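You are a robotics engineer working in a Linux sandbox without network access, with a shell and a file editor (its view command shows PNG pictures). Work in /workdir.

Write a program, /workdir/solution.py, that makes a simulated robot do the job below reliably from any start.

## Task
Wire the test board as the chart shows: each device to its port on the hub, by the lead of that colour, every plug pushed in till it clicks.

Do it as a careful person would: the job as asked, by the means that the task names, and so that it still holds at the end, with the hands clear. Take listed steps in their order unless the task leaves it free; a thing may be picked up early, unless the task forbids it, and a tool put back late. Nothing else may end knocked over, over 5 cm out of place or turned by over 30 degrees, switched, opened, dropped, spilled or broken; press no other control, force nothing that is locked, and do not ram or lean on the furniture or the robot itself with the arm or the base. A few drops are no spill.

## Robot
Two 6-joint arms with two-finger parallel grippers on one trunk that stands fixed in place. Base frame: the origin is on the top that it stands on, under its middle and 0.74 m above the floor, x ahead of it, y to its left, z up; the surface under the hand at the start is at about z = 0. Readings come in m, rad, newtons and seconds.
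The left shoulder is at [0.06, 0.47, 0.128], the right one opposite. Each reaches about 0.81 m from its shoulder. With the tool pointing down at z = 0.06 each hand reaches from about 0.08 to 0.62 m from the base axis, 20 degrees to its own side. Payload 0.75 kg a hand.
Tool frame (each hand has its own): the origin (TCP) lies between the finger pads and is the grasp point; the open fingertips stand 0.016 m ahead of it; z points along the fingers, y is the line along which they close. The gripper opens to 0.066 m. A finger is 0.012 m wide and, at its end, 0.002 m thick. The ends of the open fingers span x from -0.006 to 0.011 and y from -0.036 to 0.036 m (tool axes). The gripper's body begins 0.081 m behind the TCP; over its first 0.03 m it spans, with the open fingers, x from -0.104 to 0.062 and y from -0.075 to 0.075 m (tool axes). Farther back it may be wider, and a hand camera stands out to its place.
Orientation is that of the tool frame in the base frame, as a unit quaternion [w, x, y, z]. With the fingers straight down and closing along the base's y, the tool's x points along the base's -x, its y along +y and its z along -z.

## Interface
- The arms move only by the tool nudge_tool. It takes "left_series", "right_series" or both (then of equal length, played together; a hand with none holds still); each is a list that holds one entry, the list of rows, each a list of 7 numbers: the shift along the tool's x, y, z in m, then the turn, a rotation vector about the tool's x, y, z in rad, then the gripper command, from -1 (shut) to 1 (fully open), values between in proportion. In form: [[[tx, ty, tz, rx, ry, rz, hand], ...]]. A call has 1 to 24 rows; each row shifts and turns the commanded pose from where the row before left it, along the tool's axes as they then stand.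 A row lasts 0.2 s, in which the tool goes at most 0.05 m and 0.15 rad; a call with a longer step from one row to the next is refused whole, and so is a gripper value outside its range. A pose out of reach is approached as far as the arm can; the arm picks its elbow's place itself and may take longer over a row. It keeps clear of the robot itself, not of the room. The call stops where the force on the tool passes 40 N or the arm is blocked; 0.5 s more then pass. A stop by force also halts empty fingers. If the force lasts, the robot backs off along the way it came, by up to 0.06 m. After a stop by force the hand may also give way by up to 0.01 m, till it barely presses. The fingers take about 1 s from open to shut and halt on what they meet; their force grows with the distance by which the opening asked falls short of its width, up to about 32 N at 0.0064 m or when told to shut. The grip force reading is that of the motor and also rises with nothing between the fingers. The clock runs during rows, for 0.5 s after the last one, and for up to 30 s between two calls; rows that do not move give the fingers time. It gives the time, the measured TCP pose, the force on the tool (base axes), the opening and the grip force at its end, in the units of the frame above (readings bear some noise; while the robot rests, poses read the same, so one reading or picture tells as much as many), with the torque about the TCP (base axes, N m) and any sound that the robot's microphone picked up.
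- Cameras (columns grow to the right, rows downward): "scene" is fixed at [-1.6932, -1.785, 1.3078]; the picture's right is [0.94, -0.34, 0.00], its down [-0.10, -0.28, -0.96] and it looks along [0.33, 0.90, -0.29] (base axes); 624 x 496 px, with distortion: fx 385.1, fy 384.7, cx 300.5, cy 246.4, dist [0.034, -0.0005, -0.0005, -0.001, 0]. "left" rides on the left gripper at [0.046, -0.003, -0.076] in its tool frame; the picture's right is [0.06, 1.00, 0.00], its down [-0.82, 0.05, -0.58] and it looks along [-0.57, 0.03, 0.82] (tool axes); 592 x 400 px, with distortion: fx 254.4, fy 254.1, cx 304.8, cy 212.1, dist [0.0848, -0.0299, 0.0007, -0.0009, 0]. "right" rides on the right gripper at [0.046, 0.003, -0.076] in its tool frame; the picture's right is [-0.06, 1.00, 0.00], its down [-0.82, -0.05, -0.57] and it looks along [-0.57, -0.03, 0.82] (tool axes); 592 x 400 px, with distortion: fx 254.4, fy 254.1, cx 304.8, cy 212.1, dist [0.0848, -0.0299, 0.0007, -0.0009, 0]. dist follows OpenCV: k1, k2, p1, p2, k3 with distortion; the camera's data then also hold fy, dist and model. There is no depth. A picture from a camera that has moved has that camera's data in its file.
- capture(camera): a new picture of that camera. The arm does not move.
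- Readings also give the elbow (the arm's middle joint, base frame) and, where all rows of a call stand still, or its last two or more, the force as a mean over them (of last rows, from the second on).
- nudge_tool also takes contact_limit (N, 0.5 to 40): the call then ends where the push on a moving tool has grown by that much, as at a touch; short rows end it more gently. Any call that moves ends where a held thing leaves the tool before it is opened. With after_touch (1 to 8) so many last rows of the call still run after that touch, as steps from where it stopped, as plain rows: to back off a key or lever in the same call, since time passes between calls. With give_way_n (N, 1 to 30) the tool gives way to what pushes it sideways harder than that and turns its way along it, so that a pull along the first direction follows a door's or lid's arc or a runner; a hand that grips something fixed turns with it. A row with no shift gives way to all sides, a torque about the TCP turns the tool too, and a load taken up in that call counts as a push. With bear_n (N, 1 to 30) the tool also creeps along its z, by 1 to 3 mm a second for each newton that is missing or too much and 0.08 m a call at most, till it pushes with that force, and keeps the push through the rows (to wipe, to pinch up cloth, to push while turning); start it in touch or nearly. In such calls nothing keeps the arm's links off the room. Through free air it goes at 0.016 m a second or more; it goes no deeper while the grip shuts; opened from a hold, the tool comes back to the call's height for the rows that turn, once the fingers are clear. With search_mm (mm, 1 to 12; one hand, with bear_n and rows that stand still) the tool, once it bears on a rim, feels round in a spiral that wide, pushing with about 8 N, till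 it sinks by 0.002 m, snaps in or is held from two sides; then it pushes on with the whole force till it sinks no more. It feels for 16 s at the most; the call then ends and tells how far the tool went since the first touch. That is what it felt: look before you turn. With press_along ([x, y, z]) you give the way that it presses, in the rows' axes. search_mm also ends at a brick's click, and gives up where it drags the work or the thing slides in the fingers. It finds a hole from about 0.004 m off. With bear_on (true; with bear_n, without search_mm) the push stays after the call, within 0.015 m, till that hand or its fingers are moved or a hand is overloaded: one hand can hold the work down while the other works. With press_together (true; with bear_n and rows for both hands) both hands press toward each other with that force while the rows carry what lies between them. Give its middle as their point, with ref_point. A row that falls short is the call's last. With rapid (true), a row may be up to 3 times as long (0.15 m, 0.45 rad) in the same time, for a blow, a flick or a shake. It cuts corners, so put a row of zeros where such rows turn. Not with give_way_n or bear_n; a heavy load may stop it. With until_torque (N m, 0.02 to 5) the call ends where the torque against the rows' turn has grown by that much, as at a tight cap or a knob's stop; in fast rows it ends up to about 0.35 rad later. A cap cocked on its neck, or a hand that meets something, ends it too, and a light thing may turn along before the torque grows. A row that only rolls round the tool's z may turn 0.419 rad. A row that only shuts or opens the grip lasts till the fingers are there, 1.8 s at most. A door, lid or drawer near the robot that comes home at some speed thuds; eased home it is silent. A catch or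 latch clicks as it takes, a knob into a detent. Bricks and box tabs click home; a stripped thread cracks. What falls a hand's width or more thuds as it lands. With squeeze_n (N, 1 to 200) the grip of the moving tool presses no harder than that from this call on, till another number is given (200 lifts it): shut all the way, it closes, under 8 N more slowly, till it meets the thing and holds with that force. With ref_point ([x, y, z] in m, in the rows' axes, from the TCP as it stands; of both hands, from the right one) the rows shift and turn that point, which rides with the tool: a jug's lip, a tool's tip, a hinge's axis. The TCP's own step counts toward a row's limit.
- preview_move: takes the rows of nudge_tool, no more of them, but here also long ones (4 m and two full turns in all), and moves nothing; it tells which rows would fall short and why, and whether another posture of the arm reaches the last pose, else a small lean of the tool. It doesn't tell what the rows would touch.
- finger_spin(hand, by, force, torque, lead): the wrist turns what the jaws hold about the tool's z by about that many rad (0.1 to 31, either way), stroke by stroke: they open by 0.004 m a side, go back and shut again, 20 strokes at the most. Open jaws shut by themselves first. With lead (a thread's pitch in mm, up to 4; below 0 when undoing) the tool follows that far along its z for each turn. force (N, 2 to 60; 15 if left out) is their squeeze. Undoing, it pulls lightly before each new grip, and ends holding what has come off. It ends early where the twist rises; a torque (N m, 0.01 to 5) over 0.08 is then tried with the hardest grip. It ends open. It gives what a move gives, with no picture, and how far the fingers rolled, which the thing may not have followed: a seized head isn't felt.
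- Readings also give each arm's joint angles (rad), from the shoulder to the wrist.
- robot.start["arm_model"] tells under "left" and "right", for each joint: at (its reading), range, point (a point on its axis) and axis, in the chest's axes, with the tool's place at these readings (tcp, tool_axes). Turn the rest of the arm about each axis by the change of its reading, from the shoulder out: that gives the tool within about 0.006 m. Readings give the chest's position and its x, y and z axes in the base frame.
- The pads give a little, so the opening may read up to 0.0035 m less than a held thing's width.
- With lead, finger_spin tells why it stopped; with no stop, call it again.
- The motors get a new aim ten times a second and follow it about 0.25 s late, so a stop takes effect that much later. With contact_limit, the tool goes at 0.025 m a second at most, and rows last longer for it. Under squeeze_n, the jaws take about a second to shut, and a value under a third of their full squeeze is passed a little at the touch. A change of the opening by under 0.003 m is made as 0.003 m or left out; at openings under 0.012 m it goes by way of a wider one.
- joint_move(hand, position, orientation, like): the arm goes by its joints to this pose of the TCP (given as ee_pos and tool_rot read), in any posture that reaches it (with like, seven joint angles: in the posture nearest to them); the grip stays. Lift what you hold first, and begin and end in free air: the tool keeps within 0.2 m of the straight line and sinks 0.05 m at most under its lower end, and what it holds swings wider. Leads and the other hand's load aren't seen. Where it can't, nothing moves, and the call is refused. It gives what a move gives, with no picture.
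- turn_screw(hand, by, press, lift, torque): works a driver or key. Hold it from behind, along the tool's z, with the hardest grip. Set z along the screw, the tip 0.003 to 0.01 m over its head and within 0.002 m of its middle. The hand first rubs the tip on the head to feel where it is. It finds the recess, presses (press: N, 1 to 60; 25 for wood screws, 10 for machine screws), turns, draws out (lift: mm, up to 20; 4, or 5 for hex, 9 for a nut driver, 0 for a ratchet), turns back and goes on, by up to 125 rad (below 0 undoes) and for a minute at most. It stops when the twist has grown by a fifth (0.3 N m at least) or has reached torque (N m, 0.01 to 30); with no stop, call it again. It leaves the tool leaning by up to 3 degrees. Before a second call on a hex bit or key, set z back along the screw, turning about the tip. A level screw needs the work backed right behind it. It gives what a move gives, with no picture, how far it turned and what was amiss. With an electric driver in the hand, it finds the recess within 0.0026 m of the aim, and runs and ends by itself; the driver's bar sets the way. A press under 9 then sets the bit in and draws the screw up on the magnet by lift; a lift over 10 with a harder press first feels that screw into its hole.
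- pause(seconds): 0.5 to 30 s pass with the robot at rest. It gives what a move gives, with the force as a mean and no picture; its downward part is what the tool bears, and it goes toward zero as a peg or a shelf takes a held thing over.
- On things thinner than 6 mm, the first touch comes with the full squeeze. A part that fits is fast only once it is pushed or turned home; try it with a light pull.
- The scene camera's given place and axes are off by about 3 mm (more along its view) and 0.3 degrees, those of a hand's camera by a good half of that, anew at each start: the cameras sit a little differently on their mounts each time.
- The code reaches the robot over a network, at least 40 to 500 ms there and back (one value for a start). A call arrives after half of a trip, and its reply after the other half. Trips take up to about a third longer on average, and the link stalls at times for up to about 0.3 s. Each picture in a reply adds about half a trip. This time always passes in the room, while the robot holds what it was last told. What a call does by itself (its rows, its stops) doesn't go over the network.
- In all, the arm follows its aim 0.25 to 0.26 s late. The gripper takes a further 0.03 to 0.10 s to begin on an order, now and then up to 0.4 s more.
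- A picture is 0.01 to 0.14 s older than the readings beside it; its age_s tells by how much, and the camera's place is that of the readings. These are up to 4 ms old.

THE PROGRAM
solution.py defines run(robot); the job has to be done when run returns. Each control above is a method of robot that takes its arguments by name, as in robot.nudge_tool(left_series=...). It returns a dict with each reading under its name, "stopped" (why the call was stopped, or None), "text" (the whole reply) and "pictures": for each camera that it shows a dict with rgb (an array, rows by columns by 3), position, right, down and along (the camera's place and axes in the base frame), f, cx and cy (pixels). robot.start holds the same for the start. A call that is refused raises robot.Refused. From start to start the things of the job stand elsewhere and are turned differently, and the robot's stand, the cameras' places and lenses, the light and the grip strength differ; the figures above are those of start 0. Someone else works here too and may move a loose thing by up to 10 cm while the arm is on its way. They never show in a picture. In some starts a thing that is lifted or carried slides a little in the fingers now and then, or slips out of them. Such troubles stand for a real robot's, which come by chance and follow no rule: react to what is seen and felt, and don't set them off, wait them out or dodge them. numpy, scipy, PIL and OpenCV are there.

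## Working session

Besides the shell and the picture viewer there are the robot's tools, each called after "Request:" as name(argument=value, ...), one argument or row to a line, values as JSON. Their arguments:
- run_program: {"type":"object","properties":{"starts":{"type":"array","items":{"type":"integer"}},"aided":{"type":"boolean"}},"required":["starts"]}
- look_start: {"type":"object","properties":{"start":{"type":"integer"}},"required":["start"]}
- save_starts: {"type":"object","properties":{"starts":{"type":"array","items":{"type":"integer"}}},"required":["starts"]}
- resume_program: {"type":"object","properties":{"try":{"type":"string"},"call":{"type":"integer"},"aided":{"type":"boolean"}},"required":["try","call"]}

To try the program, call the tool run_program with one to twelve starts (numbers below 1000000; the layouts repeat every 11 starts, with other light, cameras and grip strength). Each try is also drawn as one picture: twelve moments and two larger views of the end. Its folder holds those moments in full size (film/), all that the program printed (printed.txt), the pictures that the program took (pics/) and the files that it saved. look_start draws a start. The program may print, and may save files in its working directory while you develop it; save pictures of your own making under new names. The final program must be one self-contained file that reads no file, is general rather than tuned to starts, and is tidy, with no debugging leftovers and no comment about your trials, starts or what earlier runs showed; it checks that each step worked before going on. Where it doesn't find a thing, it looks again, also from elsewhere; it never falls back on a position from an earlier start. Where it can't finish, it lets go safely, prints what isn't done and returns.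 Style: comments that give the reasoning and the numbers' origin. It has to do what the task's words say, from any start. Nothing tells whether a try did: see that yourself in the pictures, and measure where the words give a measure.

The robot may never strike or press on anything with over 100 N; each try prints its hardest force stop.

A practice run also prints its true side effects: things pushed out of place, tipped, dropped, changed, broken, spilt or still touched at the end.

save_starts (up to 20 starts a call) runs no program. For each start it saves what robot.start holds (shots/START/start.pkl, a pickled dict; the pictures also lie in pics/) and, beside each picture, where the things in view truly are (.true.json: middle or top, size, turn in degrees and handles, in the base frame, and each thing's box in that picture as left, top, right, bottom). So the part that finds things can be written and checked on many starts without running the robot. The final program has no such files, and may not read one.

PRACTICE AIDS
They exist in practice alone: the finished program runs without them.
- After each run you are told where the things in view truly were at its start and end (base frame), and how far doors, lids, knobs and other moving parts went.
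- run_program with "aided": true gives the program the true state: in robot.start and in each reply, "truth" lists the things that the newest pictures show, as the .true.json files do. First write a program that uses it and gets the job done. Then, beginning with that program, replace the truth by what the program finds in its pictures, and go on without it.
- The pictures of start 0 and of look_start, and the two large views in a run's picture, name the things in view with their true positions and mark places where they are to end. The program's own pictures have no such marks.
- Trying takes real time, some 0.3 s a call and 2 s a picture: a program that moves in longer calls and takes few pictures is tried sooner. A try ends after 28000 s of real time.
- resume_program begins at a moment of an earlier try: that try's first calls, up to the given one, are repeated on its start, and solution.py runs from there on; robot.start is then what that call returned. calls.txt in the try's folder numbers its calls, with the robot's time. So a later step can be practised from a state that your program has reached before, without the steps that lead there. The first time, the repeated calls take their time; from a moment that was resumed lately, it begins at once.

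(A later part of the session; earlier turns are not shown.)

```bash
cd /workdir && wc -l core.py job.py solution.py && cat solution.py && cat job.py
```

```text
  677 core.py
  667 job.py
    7 solution.py
 1351 total
import sys, io, contextlib; sys.path.insert(0,'/workdir')
import job
def run(robot):
    with open('notes.txt','w',buffering=1) as f, contextlib.redirect_stdout(f):
        job.run(robot)
    t=open('notes.txt').read().split('\n')
    print(t[-2], {k:sum(k in l for l in t) for k in ('=====','FAILED','STOPPED','rescue','SLID','pop','look front','snap','wider')})
from core import *  # DBG

NOSE = {"round": 8 * MM, "flat": 8 * MM, "block": 12 * MM}
STIFFNESS = np.array([70.0, 200.0, 240.0, 60.0, 100.0, 60.0])
PLAY = np.array([4, 7, 7, 2, 2, 3]) * 1e-3
LONGEST_LAG, LARGEST_TWIST = 0.064, 6.5 * DEG
EASY_BEND = 0.8
TRAVEL_Z = 0.11
CARRY_Z = 0.075
CLEAR_X = -0.075
HOVER = 0.068
CRAMPED = 0.23
TOW_LENGTH = 0.40
DITHER = np.array([(0, 0, 0), (0, 0, 0), (0, 0, 0), (0, 0, 1.2), (0, 1.2, 0), (0, -1.2, 0), (0, 0, -1.2)]) * MM


class Stopped(Exception):
    """A move ended early: the arm met something, or what it held has left the fingers."""


class Missing(Stopped):
    """A plug is nowhere to be seen."""


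class Arm:
    def __init__(self, robot, hand):
        self.robot, self.hand, start = robot, hand, robot.start
        self.side = 1 if hand == "left" else -1
        self.kinematics = Kinematics(start["arm_model"][hand], pose(start["chest position"]))
        self.mount = inverse(read_pose(start, hand)) @ Picture(start["pictures"][hand]).reading
        self.calibration = Calibration(self.kinematics, self.mount)
        self.grip, self.bias, self.heard, self.parked = 1.0, np.zeros(6), "", False
        self.read(start)
        self.command = self.reading

    def read(self, reply):
        self.reading = read_pose(reply, self.hand)
        self.q = self.kinematics.solve(self.reading, np.array(reply[self.hand + "_joint angles"])[Kinematics.JOINTS])
        self.gap = reply[self.hand + "_finger_gap"]
        self.heard += " " + str(reply.get("heard", ""))
        self.force = np.array(reply[self.hand + "_ft_force"])  # DBG

    @property
    def tool(self):
        return self.calibration.tool(self.q)

    def rows_to(self, goal, speed):
        change, begin, rows = difference(goal, self.command), self.command, []
        count = int(max(np.linalg.norm(change[:3]) / 0.03, np.linalg.norm(change[3:]) / 0.09) / speed) + 1
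        for share in (1 - np.cos(np.pi * np.arange(1, count + 1) / count)) / 2:
            step = pose(begin[:3, 3] + share * change[:3], rotvec(share * change[3:]) @ begin[:3, :3])
            rows.append([*difference(inverse(self.command) @ step, np.eye(4)).tolist(), self.grip])
            self.command = step
        return rows

    def send(self, rows, rest=1, **options):
        rows, self.parked = rows + [[0.0] * 6 + [self.grip]] * rest, False
        for first in range(0, len(rows), 24):
            try:
                reply = self.robot.nudge_tool(**{self.hand + "_series": [rows[first:first + 24]]}, **options)
            except self.robot.Refused as refusal:
                self.command = self.reading
                raise Stopped(str(refusal))
            self.read(reply)
            LOG.append(dict(kind="move", hand=self.hand, command=self.command, tool=self.tool, reply={k: v for k, v in reply.items() if k != "pictures"}))  # DBG
            if "heard" in reply: note("HEARD", reply["heard"])  # DBG
            if reply["stopped"] or "out of reach" in reply["text"]:
                note("STOPPED", reply["stopped"], where(self.tool)[:3])  # DBG
                self.command, self.bias = self.reading, np.zeros(6)
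                raise Stopped(reply["stopped"] or "the arm can't get there")

    def bend(self, target):
        """The elbow's bend with the tool at this pose; below zero if the arm can't get there."""
        q = self.calibration.joints_for(target, self.q)
        low, high = self.kinematics.range.T
        error = difference(self.calibration.tool(q), target)
        return q[2] if np.abs(error).max() < MM and np.all((q > low + 0.03) & (q < high - 0.03)) else -1.0

    def from_shoulder(self, point):
        """The level distance of a point from the arm's upright first axis."""
        return np.linalg.norm((apply(inverse(step_pose(self.calibration.state[:6])), point) - self.kinematics.points[0])[:2])

    def reaches(self, target):
        if self.bend(target) < 0.25:
            return False
        aim = self.kinematics.forward(self.calibration.joints_for(target, self.q))
        inward = (self.kinematics.points[0] - apply(aim, [0, 0, -0.06])) * [1, 1, 0]
        distance = np.linalg.norm(inward)
        if distance > 0.215 or distance < (0.15 if aim[2, 3] < 0.05 else 0.1):
            return distance > 0.215
        way = [self.command, pose(-0.1 * inward / distance + [0, 0, 0.15]) @ aim, pose(5 * MM * inward / distance - [0, 0, 3 * MM]) @ aim]
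        rows = [[*difference(inverse(a) @ b, np.eye(4)).tolist(), self.grip] for a, b in zip(way, way[1:])]
        return "every row is in reach" in self.robot.preview_move(**{self.hand + "_series": [rows]})["text"]

    def give(self, target):
        """Joint angles by which the arm gives way for each newton that a held plug is pushed into the board with."""
        q = self.calibration.joints_for(target, self.q) + self.calibration.state[6:12]
        tool, J = self.kinematics.forward(q, True)
        force = tool[:3, :3] @ target[0, :3]
        angles = J.T @ np.r_[force, np.cross(tool[:3, 2] * 13 * MM, force)] / STIFFNESS
        shift, twist = np.split(J @ angles, 2)
        return angles, min(LONGEST_LAG / np.linalg.norm(shift), LARGEST_TWIST / np.linalg.norm(twist))

    def go(self, *targets, speed=0.9, extra=0.0, learn=False):
        rows, before, q = [], self.q, self.q
        for target in targets:
            goal = self.calibration.joints_for(target, q)
            aim = goal + self.bias + extra + PLAY * np.clip((goal - q) / 0.003, -1, 1)
            rows, q = rows + self.rows_to(self.kinematics.forward(aim), speed), goal
        self.send(rows)
        self.short, self.stuck = np.clip(q - self.q, -0.012, 0.012), np.abs(self.q - before) < 0.001
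        if learn:
            self.bias += 0.5 * self.short * ~self.stuck
        error = difference(self.tool, targets[-1])
        if np.abs(error[:3]).max() > 0.01: note("   off", show(error), self.force, "at", where(targets[-1])[:3])  # DBG
        return error

    def settle(self, target, tolerance, tries, axes=(0, 1, 2)):
        urge = np.zeros(6)
        for n in range(tries):
            error = self.go(target, speed=0.3, extra=urge, learn=True)
            if np.linalg.norm(error[list(axes)]) < tolerance and np.linalg.norm(error[:3]) < 3 * MM:
                break
            urge = (urge + 0.6 * self.short) * self.stuck
        note("   settled", n, show(error), self.force)  # DBG
        return error

    def set_opening(self, gap):
        self.grip = float(np.clip(gap / 0.033 - 1, -1, 1))

    def move_fingers(self, gap):
        self.set_opening(gap)
        self.send([], rest=2)

    def travel(self, target):
        here, path = self.tool, []
        level = max(TRAVEL_Z, min(here[2, 3], target[2, 3]))
        if here[2, 3] < level - 5 * MM:
            path.append(here @ pose([0, 0, -(level - here[2, 3]) / abs(here[2, 2])]))
        if target[2, 3] < level - 5 * MM:
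            path.append(target @ pose([0, 0, -(level - target[2, 3]) / abs(target[2, 2])]))
        return self.go(*path, target)

    def capture(self):
        reply = self.robot.capture(camera=self.hand)
        picture = Picture(reply["pictures"][self.hand])
        picture.mask_fingers(self.mount, self.gap)
        self.reading = picture.reading @ inverse(self.mount)
        self.q = self.kinematics.solve(self.reading, self.q)
        picture.pose = self.calibration.camera(self.q)
        LOG.append(dict(kind="look", hand=self.hand, tag="", pic=reply["pictures"][self.hand], q=self.q, gap=self.gap, pose=picture.pose, tool=self.tool, truth=reply.get("truth")))  # DBG
        return picture

    def sight_board(self):
        """Takes a picture and starts the calibration afresh from it. Gives the number of sockets that bear it out."""
        picture = self.capture()
        board, camera = guess_board(picture)
        self.calibration.reset(board)
        sockets = self.calibration.update(picture, self.q, guess=camera)
        note("board", self.hand, len(sockets), where(board))  # DBG
        return len(sockets)

    def find_board(self):
        for x, y, z, lean in ((0.19, 0.16, 0.2, 28), (0.2, 0.12, 0.22, 16), (0.28, 0.16, 0.2, 38), (0.15, 0.2, 0.25, 26), (0.36, 0.12, 0.22, 30)):
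            self.send(self.rows_to(hand_down([x, y * self.side, z], lean * DEG), 0.9))
            if self.sight_board() >= 5:
                self.go(hand_down([-0.11, 0.14 * self.side, 0.14], 40 * DEG))
                if self.sight_board() >= 6:
                    return
        raise Stopped("the board was not found")

    def park(self):
        if not self.parked:
            if self.tool[2, 3] < TRAVEL_Z:
                self.travel(self.tool @ pose([0, 0, -0.09]))
            self.send(self.rows_to(hand_down([0.24, 0.36 * self.side, 0.25]), 0.9))
            self.parked = True


def hand_points(gap):
    finger = [(x, side * (gap / 2 + y), z) for side in (-1, 1) for z in np.arange(-40, 17, 4) * MM
              for x in np.linspace(-6 * MM + (z - 16 * MM) * 0.06, 10 * MM - (z - 16 * MM) * 0.2, 4)
              for y in np.linspace(0, 2 * MM - (z - 16 * MM) * 0.34, 3)]
    body = [(x, y, -81 * MM) for x in np.linspace(-0.104, 0.062, 9) for y in np.linspace(-0.075, 0.075, 9)]
    camera = [(x, y, -60 * MM) for x in (0.03, 0.066) for y in (-0.022, 0, 0.022)]
    return np.array(finger + body + camera)


def finger_columns(gap):
    half = gap / 2 / MM + 2
    return columns(np.arange(-8, 13, 2.5), np.linspace(-half, half, 15), np.arange(16, -56, -4))


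def holds_plug(gap):
    return 0.012 < gap < 0.0155


class Grasp:
    """A way to take a plug: the hand's lean, the place along the plug, the opening, and the turn and roll against it."""

    def __init__(self, lean, along, gap, turn=0, roll=0):
        self.lean, self.along, self.gap, self.turn, self.roll = lean * DEG, along * MM, gap * MM, turn * DEG, roll * DEG
        self.for_plugging = turn == roll == 0 and lean > 0 and along > -10
        self.cost = abs(lean - 12) / 25 + abs(along + 1) / 20 + 0.3 * (gap < 28)
        if not self.for_plugging:
            self.cost += 2 + 2 * abs(np.sin(self.turn)) + 0.5 * (abs(turn) > 90) + abs(roll) / 12

    def like(self, other):
        return abs(self.lean - other.lean) < 10 * DEG and abs(self.along - other.along) < 5 * MM and (self.turn, self.roll) == (other.turn, other.roll)

    def pose(self, plug, raised=0.0):
        point = apply(plug, [self.along, 0, 0])
        tip_z = max(point[2] - 4.5 * MM, 2.5 * MM) + raised * (self.along > -10 * MM and not self.roll)
        hand = pose(rotation=rotvec([0, 0, heading(plug) + self.turn]) @ rotvec([self.roll, 0, 0])) @ hand_down([0, 0, 0], self.lean)
        lowest = apply(hand, [(x * MM, y * self.gap / 2, 16 * MM) for x in (-6, 9) for y in (-1, 1)])[:, 2].min()
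        pads = apply(hand, [1.5 * MM, 0, 11 * MM])
        return pose([point[0] - pads[0], point[1] - pads[1], tip_z - lowest]) @ hand


GRASPS = [Grasp(lean, along, gap) for lean in (-20, -8, 4, 12, 20, 28, 36) for along in (2, -1, -5, -9, -19, -32, -45) for gap in (21, 28)]
GRASPS += [Grasp(lean, along, 28 if turn == 180 else 38, turn)
           for lean in (-20, -8, 12, 28) for along in (0, -9, -19, -32) for turn in (25, -25, 180, 155, -155)]
GRASPS += [Grasp(lean, along, 24, 0, roll) for lean in (-20, -8, 4, 16) for along in (5, -3) for roll in (12, -12, 22, -22)]


class Job:
    def __init__(self, robot):
        self.arms = [Arm(robot, "left"), Arm(robot, "right")]
        self.wiring = {}
        self.clicked, self.seated, self.proud, self.pushed = set(), set(), {}, set()
        self.loose = {colour: [] for colour in COLOURS}
        self.misses, self.tows, self.failed = dict.fromkeys(SOCKETS, 0), dict.fromkeys(COLOURS, 0), []

    def use(self, arm):
        for other in self.arms:
            if other is not arm:
                other.park()
        return arm

    def arms_for(self, y):
        """Both arms, the one whose shoulder is nearer to this place on the board first."""
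        on_base = apply(inverse(step_pose(self.arms[0].calibration.state[:6])), [0, y, 0])
        return self.arms[::1 if on_base[1] > 0 else -1]

    def open_sockets(self, colour):
        return [socket for socket in self.wiring[colour] if socket not in self.seated]

    def look(self, arm, held=None, tag=""):
        picture = arm.capture()
        before = picture.pose  # DBG
        rest = picture.without([seat(socket) for socket in self.seated] + ([] if held is None else [arm.tool @ held]))
        used = arm.calibration.update(rest, arm.q, self.seated)
        picture.pose = rest.pose
        LOG[-1].update(tag=tag, pose=picture.pose, tool=arm.tool, seated=set(self.seated), used=used, held=held)  # DBG
        if np.abs(difference(picture.pose, before)[:3]).max() > MM or tag == "front": note("   look", tag, used, show(difference(picture.pose, before)))  # DBG
        return picture

    def note_plugs(self, picture, colours):
        picture = picture.without([seat(socket) for socket in self.seated])
        in_view = lambda plug: picture.sample(picture.clear, picture.project(apply(plug, 1.5 * PLUG_PARTS[0][None]))).min() > 0.99
        for colour in filter(self.open_sockets, colours):
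            found = find_plugs(picture, colour)
            apart = lambda plug: all(np.linalg.norm(plug[:3, 3] - new[:3, 3]) > 0.02 for new, _ in found)
            kept = [plug for plug in self.loose[colour] if apart(plug) and not in_view(plug)]
            self.loose[colour] = ([plug for plug, _ in sorted(found, key=lambda f: -f[1])] + kept)[:len(self.open_sockets(colour))]
            if found: note("   seen", colour, *[f"{where(p)[[0, 1, 2, 3, 5]]} {s:.2f}" for p, s in found])  # DBG

    def view(self, arm, x, y, height, tag="view"):
        targets = []
        for lean in np.array([5, -10, 18, -25, 30, -38]) * DEG:
            eye = np.array([x - height * np.tan(lean + 11 * DEG), y, height])
            hand = hand_down([0, 0, 0], lean)
            targets.append(pose(eye - apply(hand, arm.mount[:3, 3])) @ hand)
        targets.sort(key=lambda target: -min(arm.bend(target), EASY_BEND))
        target = next((target for target in targets if target[0, 3] < 0.03 and arm.reaches(target)), None)
        if target is None:
            return None
        self.use(arm).set_opening(0.066)
        arm.travel(target)
        picture = self.look(arm, tag=tag)
        self.note_plugs(picture, self.wiring)
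        return picture

    def survey(self, arm, colours):
        for x, y in ((-0.07, 0.1), (-0.07, 0.33), (-0.19, 0.33), (-0.19, 0.1), (-0.31, 0.1), (-0.31, 0.3), (-0.12, 0.48)):
< truncated lines 298-418 >
...] if back else []
        path += [(CLEAR_X, y, z + 5 * MM)] if x > CLEAR_X else []
        return [pose(place, plug[:3, :3]) for place in path + [(min(x, CLEAR_X), y, CARRY_Z)]]

    def put_down(self, arm, colour, socket, held, clutter, path):
        """Lays the held plug on a free spot in front of its socket."""
        plug = path[-1]
        turned = rotvec([0, 0, np.clip(-heading(plug), -90 * DEG, 90 * DEG)]) @ plug[:3, :3]
        ends = [seat(s)[:3, 3] for s in self.wiring[colour] if s in self.seated] + [p[:3, 3] for p in self.loose[colour]]
        others = [p[:3, 3] for plugs in self.loose.values() for p in plugs]

        def cost(place):
            crowd = clutter.share(place + columns(np.arange(-18, 29, 3), np.arange(-20, 21, 3), np.arange(-6, 60, 4)))
            stretch = sum(max(np.linalg.norm(place - end) - 0.2, 0) for end in ends)
            near = sum(np.linalg.norm(place - other) < 0.045 for other in others)
            return 10 * crowd + 30 * stretch + near + 4 * np.linalg.norm((place - plug[:3, 3])[:2]) + 2 * abs(place[1] - SOCKETS[socket][0])

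        places = [np.array([x, plug[1, 3] + y, BODY[2] / 2]) for x in np.arange(-0.09, -0.22, -0.02) for y in np.arange(-0.2, 0.21, 0.02)]
        places.sort(key=cost)
        place = next((p for p in places if arm.reaches(pose(p, turned) @ inverse(held))), None)
        if place is None:
            raise Stopped("no place to lay the plug down")
        above = pose([*place[:2], CARRY_Z], turned)
        lowest = min(apply(above @ inverse(held), hand_points(arm.gap))[:, 2].min(), apply(above, PLUG_PARTS[0])[:, 2].min())
        note("put down", place / MM, round(cost(place), 2))  # DBG
        arm.go(*[p @ inverse(held) for p in path + [above, pose([0, 0, 0.012 - lowest]) @ above]], speed=0.6, learn=True)
        arm.go(pose([0, 0, 1.5 * MM - lowest]) @ above @ inverse(held), speed=0.3)
        self.loose[colour].append(pose(place, rotvec([0, 0, heading(above)])))
        arm.move_fingers(0.028)

    def tow(self, arm, colour, socket, held, clutter, stuck):
        """Draws the lead's other plug out of a place where no hand can grip it, and lays the held one down again."""
        path = self.way_up(arm, held, clutter)
        headed = lambda angle: rotvec([0, 0, angle - heading(path[-1])]) @ path[-1][:3, :3]
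        inward, length = -np.sign(stuck[1, 3]), TOW_LENGTH + 0.04 * self.tows[colour]
        x = np.clip(stuck[0, 3] + 0.08, -0.2, -0.1)
        ends = [pose([x, stuck[1, 3] + inward * share * length, 0.11], headed(inward * 60 * DEG)) for share in (1, 0.9, 0.8)]
        ends = [end for end in ends if arm.reaches(end @ inverse(held))]
        self.tows[colour] += 1
        self.loose[colour] = []
        note("tow", where(stuck), [where(e) for e in ends[:1]])  # DBG
        arm.go(*[p @ inverse(held) for p in path + [pose([0, 0, 0.035]) @ path[-1]] + ends[:1]], speed=0.4)
        self.look(arm, held, tag="towed")  # DBG
        self.put_down(arm, colour, socket, held, clutter, [pose([x, stuck[1, 3] + inward * 0.2, 0.11], headed(0))])

    def fit_held(self, arm, picture, colour, held):
        picture.clear = np.ones_like(picture.clear)
        camera = arm.calibration.camera_on_tool()
        near, share = fit_plug(picture, colour, held, np.r_[0.5 * MM, MM, 0.4 * MM, DEG, 0.6 * DEG, DEG], camera, darker=0.6)
        far, far_share = fit_plug(picture, colour, held, np.r_[5 * MM, MM, 4 * MM, DEG, 10 * DEG, DEG], camera, (16, 10, 6, 3, 2), 0.6)
        slid = np.linalg.norm(difference(far, held) * [1, 0, 1, 0, 0.03, 0]) > 2.5 * MM and far_share > max(share + 0.08, 0.9)
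        note("   held", show(difference(near, held)), round(share, 2), show(difference(far, held)), round(far_share, 2), "SLID" * int(slid))  # DBG
        return (far, far_share) if slid else (near, share)

    def enter(self, arm, socket, held, aim):
        """Brings the nose into the mouth of the socket."""
        nose, grip = NOSE[SOCKETS[socket][1]], inverse(held)
        correction = np.array([0, 0, 0.4 * MM])
        for attempt in range(3):
            if attempt:
                arm.go(aim @ seat(socket, nose + 13 * MM) @ grip, speed=0.3)
            arm.go(aim @ seat(socket, nose + 8 * MM) @ grip, speed=0.3, learn=True)
            arm.settle(aim @ seat(socket, nose + 2 * MM) @ grip, 0.8 * MM, 4, axes=(1, 2))
            arm.go(pose(correction) @ aim @ seat(socket, nose - 2 * MM) @ grip, speed=0.1)
            off = difference(arm.tool @ held, aim @ seat(socket))[:3] * [0, 1, 1]
            if abs(off[1]) < 1.2 * MM and abs(off[2]) < 0.8 * MM:
                break
            correction -= 0.6 * np.clip(off, -2 * MM, 2 * MM)
            note("   again from", off / MM)  # DBG

    def press_home(self, arm, socket, held, aim):
        """Pushes harder and harder till the click is heard."""
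        nose, grip, arm.heard, steer = NOSE[SOCKETS[socket][1]], inverse(held), "", np.zeros(3)
        angles, most = arm.give(seat(socket) @ grip)
        off = lambda: difference(arm.tool @ held, seat(socket))[:3]
        for pushes, speed in ((np.unique(np.minimum([7, 12, 17, 21], most)), 0.12), ([min(most + 4, 24)], 0.6), ([26], 0.9), ([30], 0.9)):
            try:
                for push in pushes:
                    note("   push", round(push), show(difference(arm.tool @ held, seat(socket))), arm.force, round(most))  # DBG
                    if nose + off()[0] > 3.5 * MM:
                        target = pose([2 * MM, 0, 0]) @ arm.tool
                    else:
                        steer = np.clip(steer - 0.7 * (off() - aim[:3, 3]) * [0, 1, 1], -2 * MM, 2 * MM)
                        target = pose(steer) @ aim @ seat(socket, -off()[0] - 1.5 * MM) @ grip
                    arm.go(target, speed=speed, extra=angles * push)
                    if "snap" in arm.heard:
                        break
                note("   pushed", show(difference(arm.tool @ held, seat(socket))), arm.force)  # DBG
                arm.go(arm.tool, speed=0.25)
            except Stopped:
                pass
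            note("   eased", show(difference(arm.tool @ held, seat(socket))), arm.force)  # DBG
            if "snap" in arm.heard or nose + off()[0] < 2.5 * MM or not holds_plug(arm.gap):
                break
        return "snap" in arm.heard

    def release(self, arm):
        arm.move_fingers(0.034)
        arm.go(arm.tool @ pose([0.004, 0, -HOVER]), speed=0.6)

    def plug_in(self, arm, colour, socket, held, clutter):
        front = seat(socket, NOSE[SOCKETS[socket][1]] + 0.018)
        over = pose([front[0, 3], front[1, 3], CARRY_Z])
        arm.go(*[p @ inverse(held) for p in self.way_up(arm, held, clutter) + [over, front]], speed=0.6)
        for _ in range(2):
            held, share = self.fit_held(arm, self.look(arm, held, tag="front"), colour, held)
            if share < 0.4 or not holds_plug(arm.gap):
                break
            aim = pose(DITHER[self.misses[socket] % len(DITHER)])
            self.enter(arm, socket, held, aim)
            if self.press_home(arm, socket, held, aim):
                self.clicked.add(socket)
                self.seated.add(socket)
                self.pushed.discard(socket)
                return self.release(arm)
            self.misses[socket] += 1
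            self.look(arm, held, tag="failed")  # DBG
            arm.go(front @ inverse(held), speed=0.3)
        self.put_down(arm, colour, socket, held, clutter, [over])

    def connect_one(self, colour):
        plug, socket, pictures = self.locate(colour)
        note("=====", colour, socket, where(plug), time.strftime("%X"))  # DBG
        if len(LOG) > 1100: raise SystemExit  # DBG
        arms = self.arms_for(SOCKETS[socket][0])
        arm = self.arm_for(plug, arms)
        if arm is None:
            raise Missing("no hand can grip the plug")
        stuck = [other for other in self.loose[colour] if other is not plug and not self.arm_for(other, arms)]
        held, fit, clutter = self.pick(self.use(arm), colour, plug, pictures, GRASPS, socket if arm is arms[0] else None)
        if stuck and self.tows[colour] < 3:
            self.tow(arm, colour, socket, held, clutter, stuck[0])
        elif fit and arm is arms[0]:
            self.plug_in(arm, colour, socket, held, clutter)
        else:
            self.put_down(arm, colour, socket, held, clutter, self.way_up(arm, held, clutter))

    def push_again(self, colour, socket):
        out, picture = self.proud.pop(socket)
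        note("===== again", colour, socket, out / MM)  # DBG
        arm = self.use(self.arms_for(SOCKETS[socket][0])[0])
        held, fit, _ = self.pick(arm, colour, seat(socket, out), [picture], [g for g in GRASPS if g.for_plugging], socket)
        if fit and not self.press_home(arm, socket, held, np.eye(4)):
            self.pushed.add(socket)
        self.release(arm)

    def inspect(self):
        """Looks at every plug that was put in. One that is gone counts as loose, one that stands out as proud."""
        colours = {socket: colour for colour, sockets in self.wiring.items() for socket in sockets}
        unsure, faults = set(self.clicked), {}
        for shift, height in ((0.03, 0.2), (-0.02, 0.22), (0.0, 0.19)):
            waiting = sorted(unsure, key=lambda s: SOCKETS[s][0])
            while waiting:
                y = SOCKETS[waiting[0]][0] + shift
                picture = self.view(self.arms_for(y)[0], -0.015, y, height, "inspect")
                for socket in [s for s in waiting if abs(SOCKETS[s][0] - y) < 0.055]:
                    waiting.remove(socket)
                    out = stands_out(picture, colours[socket], socket) if picture else None
                    if out is not None and out < (3 * MM if socket in self.pushed else 1.8 * MM):
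                        unsure.remove(socket)
                        self.seated.add(socket)
                    elif out is not None:
                        faults[socket] = out, picture
        self.proud = {s: faults[s] for s in unsure if s in faults and faults[s][0] <= NOSE[SOCKETS[s][1]]}
        self.seated -= {s for s in unsure if s in faults and s not in self.proud}
        note("INSPECTED", {s: round(v[0] / MM, 1) for s, v in self.proud.items()}, "open", set(colours) - self.seated, "unsure", unsure)  # DBG

    def let_go(self):
        """Gets both hands empty and clear after a move that went wrong."""
        for arm in self.arms:
            try:
                tips = apply(arm.tool, [0, 0, 16 * MM])
                if arm.grip < -0.9 and arm.gap > 1.5 * MM and tips[2] > 0.012 and tips[0] < -0.024:
                    back = pose([min(CLEAR_X - tips[0], 0), 0, 0]) @ arm.tool
                    arm.go(back, pose([0, 0, 5 * MM - tips[2]]) @ back, speed=0.4)
            except Stopped:
                pass
            if arm.grip < -0.9:
                arm.move_fingers(0.028)

    def attempt(self, step, *arguments):
        try:
            step(*arguments)
        except Stopped as reason:
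            note("FAILED", arguments, reason)  # DBG
            FAILS.append(reason)  # DBG
            if len(FAILS) == CAP: raise SystemExit  # DBG
            self.let_go()
            return reason

    def next_colour(self, colours):
        """The lead to wire next: leads already wired should loop over as few loose plugs as can be."""
        def covers(first, later):
            low, high = sorted(SOCKETS[socket][0] for socket in self.wiring[first])
            depth = 0.07 + np.sqrt(max(0.135 ** 2 - (high - low) ** 2 / 4, 0))
            inside = [min(p[1, 3] - low, high - p[1, 3], p[0, 3] + depth) for p in self.loose[later]]
            return np.sum(np.clip(np.array(inside) / 0.03 + 1, 0, 1))

        side = {colour: SOCKETS[self.wiring[colour][0]][0] > 0 for colour in colours}
        towed = {colour: any(self.room(plug) < 0.17 for plug in self.loose[colour]) for colour in colours}
        trouble = {pair: covers(*pair) + 0.5 * towed[pair[0]] for pair in itertools.permutations(colours, 2)}
        return min(itertools.permutations(colours), key=lambda order: sum(trouble[pair] for pair in itertools.combinations(order, 2))
                   + 0.01 * sum(side[a] != side[b] for a, b in zip(order, order[1:])))[0]

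    def calibrate(self, arm):
        self.use(arm).find_board()
        for x, y, z, lean, yaw in ((-0.1, 0.08, 0.08, 24, 15), (-0.09, 0.26, 0.1, 28, -15)):
            arm.go(hand_down([x, y * arm.side, z], lean * DEG, yaw * arm.side * DEG))
            self.look(arm, tag="calibrate")

    def find_wiring(self):
        for x, y, z, lean in ((-0.04, 0.06, 0.28, 54), (-0.1, 0.1, 0.26, 60), (-0.03, 0.0, 0.31, 49)):
            for arm in self.arms[::-1]:
                target = hand_down([x, y * arm.side, z], lean * DEG)
                if arm.reaches(target):
                    self.use(arm).travel(target)
                    self.wiring = read_chart(arm.capture()) or {}
                    LOG[-1]["tag"] = "chart"  # DBG
                    if self.wiring:
                        return
        raise Stopped("the chart could not be read")

    def run(self):
        for step in ((self.calibrate, self.arms[0]), (self.calibrate, self.arms[1]), (self.find_wiring,)):
            trouble = self.attempt(*step) and self.attempt(*step)
            if trouble:
                return [f"nothing is wired, as {trouble}"]
        note(self.wiring)  # DBG
        if TEST: TEST(self)  # DBG
        for arm in self.arms[::-1]:
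            self.attempt(self.survey, arm, [c for c in self.wiring if SOCKETS[self.wiring[c][0]][0] * arm.side > 0])
        for _ in range(4):
            waiting = list(filter(self.open_sockets, self.wiring))
            while waiting:
                colour = self.next_colour(waiting)
                waiting.remove(colour)
                for _ in range(6):
                    if not self.open_sockets(colour) or isinstance(self.attempt(self.connect_one, colour), Missing):
                        break
            for colour, sockets in self.wiring.items():
                for socket in sockets:
                    if socket in self.proud:
                        self.attempt(self.push_again, colour, socket)
            self.attempt(self.inspect)
            if not self.proud and not any(map(self.open_sockets, self.wiring)):
                break
        return [f"the {colour} lead is not home in socket {socket}" for colour, sockets in self.wiring.items()
                for socket in sockets if socket in self.proud or socket not in self.seated]


def run(robot):
    job = Job(robot)
    try:  # DBG
        undone = job.run()
    except SystemExit:  # DBG
        undone = ["CAPPED"]  # DBG
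    finally:  # DBG
        pickle.dump(dict(log=LOG, start=robot.start), open("log.pkl", "wb"))  # DBG
    for arm in job.arms:
        job.attempt(arm.park)
    print("Not done: " + "; ".join(undone) if undone else "All leads are plugged in as the chart shows.")
TEST, FAILS, CAP = None, [], 8  # DBG
```

```bash
cd /workdir && sed -n 292,424p job.py
```

```text
    def arm_for(self, plug, arms):
        """The first of these arms that can grip this plug at all."""
        return next((arm for arm in arms if any(self.possible(arm, grasp, plug) for grasp in GRASPS)), None)

    def choose(self, colour):
        """The plug of this lead to go next, and its socket."""
        sockets = sorted(self.open_sockets(colour), key=lambda s: SOCKETS[s][0])
        plugs = sorted(self.loose[colour], key=lambda p: p[1, 3])
        if not plugs:
            raise Missing("no loose plug found")
        if len(plugs) == 1:
            return plugs[0], min(sockets, key=lambda s: abs(SOCKETS[s][0] - plugs[0][1, 3]))
        spreads = np.array([plugs[0][1, 3] - SOCKETS[sockets[0]][0], SOCKETS[sockets[1]][0] - plugs[1][1, 3]])
        first = int(np.argmin(spreads) if spreads.min() > -0.02 else np.argmax(spreads))
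        if min(map(self.room, plugs)) < CRAMPED:
            first = int(np.argmin([self.room(plug) for plug in plugs]))
        if not self.arm_for(plugs[first], self.arms):
            first = 1 - first
        return plugs[first], sockets[first]

    def locate(self, colour):
        """The next plug, its socket and a new picture from right above that plug."""
        for _ in range(4):
            for arm in self.arms_for(SOCKETS[self.wiring[colour][0]][0]):
                self.survey(arm, [colour])
            before, socket = self.choose(colour)
            arms = self.arms_for(SOCKETS[socket][0] if abs(before[1, 3] - SOCKETS[socket][0]) < 0.1 else before[1, 3])
            picture = next(filter(None, (self.view(arm, min(before[0, 3], -0.04), before[1, 3], 0.22) for arm in arms)), None)
            if picture and len(self.loose[colour]) == len(self.open_sockets(colour)):
                plug, socket = self.choose(colour)
                if np.linalg.norm(plug[:3, 3] - before[:3, 3]) < 0.02:
                    return plug, socket, [picture]
        return *self.choose(colour), []

    def clearance(self, target, gap, plug):
        boxes = [((0, -0.39, 0), (0.1, 0.39, 0.066)), ((0.005, 0.15, 0), (0.1, 0.29, 0.122)), ((0.005, -0.36, 0), (0.1, -0.15, 0.122))]
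        middles = [seat(s)[:3, 3] for s in self.seated if np.linalg.norm(seat(s)[:3, 3] - plug[:3, 3]) > 0.015]
        boxes += [(middle - [0.024, 0.0075, 0.007], middle + [0.014, 0.0075, 0.007]) for middle in middles]
        points = np.concatenate([apply(target, hand_points(gap) - [0, 0, back]) for back in (0, 0.015, 0.03, 0.05)])
        return min(np.linalg.norm(np.maximum(np.maximum(low - points, points - high), 0), axis=1).min() for low, high in boxes)

    def possible(self, arm, grasp, plug):
        target = grasp.pose(plug)
        return self.clearance(target, grasp.gap, plug) > 3 * MM and arm.reaches(target) and arm.reaches(target @ pose([0, 0, -HOVER]))

    def plan_grasp(self, arm, plug, clutter, grasps, socket):
        """The best way to grip the plug, and how much of the fingers' way down to it is crossed by leads."""
        bends = {lean: arm.bend(Grasp(lean / DEG, 0, 0).pose(seat(socket))) if socket else EASY_BEND for lean in {g.lean for g in grasps}}
        stretch = lambda grasp: np.interp(bends[grasp.lean], [0.25, 0.3, EASY_BEND], [30, 2, 0]) * grasp.for_plugging
        rated = [(clutter.share(apply(grasp.pose(plug), finger_columns(grasp.gap))), grasp) for grasp in grasps]
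        tried = lambda grasp: sum(grasp.like(other) for place, other in self.failed if np.linalg.norm(place - plug[:3, 3]) < 0.015)
        for share, grasp in sorted(rated, key=lambda r: 25 * r[0] + r[1].cost + stretch(r[1]) + 2 * tried(r[1])):
            if self.possible(arm, grasp, plug):
                note("plan" if grasp.for_plugging else "plan rescue", arm.hand, np.r_[grasp.lean / DEG, grasp.along / MM, grasp.turn / DEG, grasp.gap / MM, grasp.roll / DEG], "clutter", round(share, 2), "plain", round(rated[[g.cost for g in grasps].index(0)][0], 2), "bend", round(bends[grasp.lean], 2))  # DBG
                return grasp, share
        return None, 0.0

    def find_again(self, picture, colour, plug):
        """The plug's pose in a close picture, where it was expected or near there."""
        lying = plug[2, 3] < 9 * MM and plug[2, 2] > np.cos(4 * DEG)
        spread = np.r_[3 * MM, 3 * MM, 0.5 * MM, DEG, DEG, 5 * DEG] if lying else np.r_[3 * MM, 3 * MM, 2 * MM, 8 * DEG, 6 * DEG, 5 * DEG]
        near, share = fit_plug(picture.without_leads(colour), colour, plug, spread, picture.pose)
        note("   again", show(difference(near, plug)), round(share, 2))  # DBG
        if share > 0.55:
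            return near
        self.note_plugs(picture, [colour])
        raise Stopped("the plug is no longer where it was")

    def pick(self, arm, colour, plug, pictures, grasps, socket):
        """Grips the plug. Gives its pose in the hand, whether the grip is fit for plugging in, and the leads around."""
        grasp, _ = self.plan_grasp(arm, plug, Clutter(colour, plug, pictures), grasps, socket)
        if grasp is None:
            raise Stopped("no way to grip the plug")
        arm.set_opening(grasp.gap)
        arm.travel(grasp.pose(plug) @ pose([0, 0, -HOVER]))
        picture = self.look(arm, tag="hover")
        plug = self.find_again(picture, colour, plug)
        clutter = Clutter(colour, plug, pictures + [picture])
        first, (grasp, share) = grasp, self.plan_grasp(arm, plug, clutter, grasps, socket)
        if grasp is None:
            raise Stopped("no way to grip the plug")
        target = grasp.pose(plug, 3 * MM * (share > 0.02))
        self.failed.append((plug[:3, 3], grasp))
        if grasp is not first:
            arm.set_opening(grasp.gap)
            arm.go(target @ pose([0, 0, -HOVER]), speed=0.6)
        arm.settle(target @ pose([0, 0, -0.016]), (grasp.gap - BODY[1]) / 3, 3, axes=(0, 1))
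        if np.linalg.norm(arm.settle(target, 1.5 * MM, 3)[:3]) > 4 * MM:
            raise Stopped("the fingers did not get down beside the plug")
        arm.move_fingers(0)
        if 0.0155 < arm.gap and grasp.for_plugging:
            note("pinched", arm.gap)  # DBG
            arm.move_fingers(grasp.gap)
            arm.settle(grasp.pose(plug, 5 * MM), 1.5 * MM, 3)
            arm.move_fingers(0)
        held = inverse(arm.tool) @ plug
        note("grip", arm.gap, where(held))  # DBG
        self.loose[colour] = [p for p in self.loose[colour] if np.linalg.norm(p[:3, 3] - plug[:3, 3]) > 0.02]
        if arm.gap < 1.5 * MM:
            raise Stopped("the fingers closed on nothing")
        self.failed.pop()
        if not (grasp.for_plugging and holds_plug(arm.gap)):
            return held, False, clutter
        axis = held[:3, 0] * [1, 0, 1] / np.linalg.norm(held[::2, 0])
        return pose(held[:3, 3] * [1, 0, 1], np.c_[axis, [0, 1, 0], np.cross(axis, [0, 1, 0])]), True, clutter

    def way_up(self, arm, held, clutter):
        """Poses that draw a lying plug back from under any lead and then lift it."""
        plug = arm.tool @ held
        above = lambda back: clutter.share(apply(plug, columns(np.arange(-8, 29, 2.5) - back, np.arange(-8, 9, 2), np.arange(8, 70, 4))))
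        backs = sorted((0, 15, 30, 45, 60), key=lambda back: above(back) + back / 1000)
        back = next(back for back in backs if back == 0 or arm.reaches(plug @ pose([-back * MM, 0, 0]) @ inverse(held)))
        note("   back", back, [round(above(b), 2) for b in (0, 15, 30, 45, 60)])  # DBG
        x, y, z = apply(plug, [-back * MM, 0, 0])
        path = [(x, y, z + 3 * MM)] if back else []
        path += [(CLEAR_X, y, z + 5 * MM)] if x > CLEAR_X else []
        return [pose(place, plug[:3, :3]) for place in path + [(min(x, CLEAR_X), y, CARRY_Z)]]

    def put_down(self, arm, colour, socket, held, clutter, path):
        """Lays the held plug on a free spot in front of its socket."""
        plug = path[-1]
        turned = rotvec([0, 0, np.clip(-heading(plug), -90 * DEG, 90 * DEG)]) @ plug[:3, :3]
        ends = [seat(s)[:3, 3] for s in self.wiring[colour] if s in self.seated] + [p[:3, 3] for p in self.loose[colour]]
        others = [p[:3, 3] for plugs in self.loose.values() for p in plugs]

        def cost(place):
            crowd = clutter.share(place + columns(np.arange(-18, 29, 3), np.arange(-20, 21, 3), np.arange(-6, 60, 4)))
            stretch = sum(max(np.linalg.norm(place - end) - 0.2, 0) for end in ends)
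            near = sum(np.linalg.norm(place - other) < 0.045 for other in others)
            return 10 * crowd + 30 * stretch + near + 4 * np.linalg.norm((place - plug[:3, 3])[:2]) + 2 * abs(place[1] - SOCKETS[socket][0])

        places = [np.array([x, plug[1, 3] + y, BODY[2] / 2]) for x in np.arange(-0.09, -0.22, -0.02) for y in np.arange(-0.2, 0.21, 0.02)]
        places.sort(key=cost)
```

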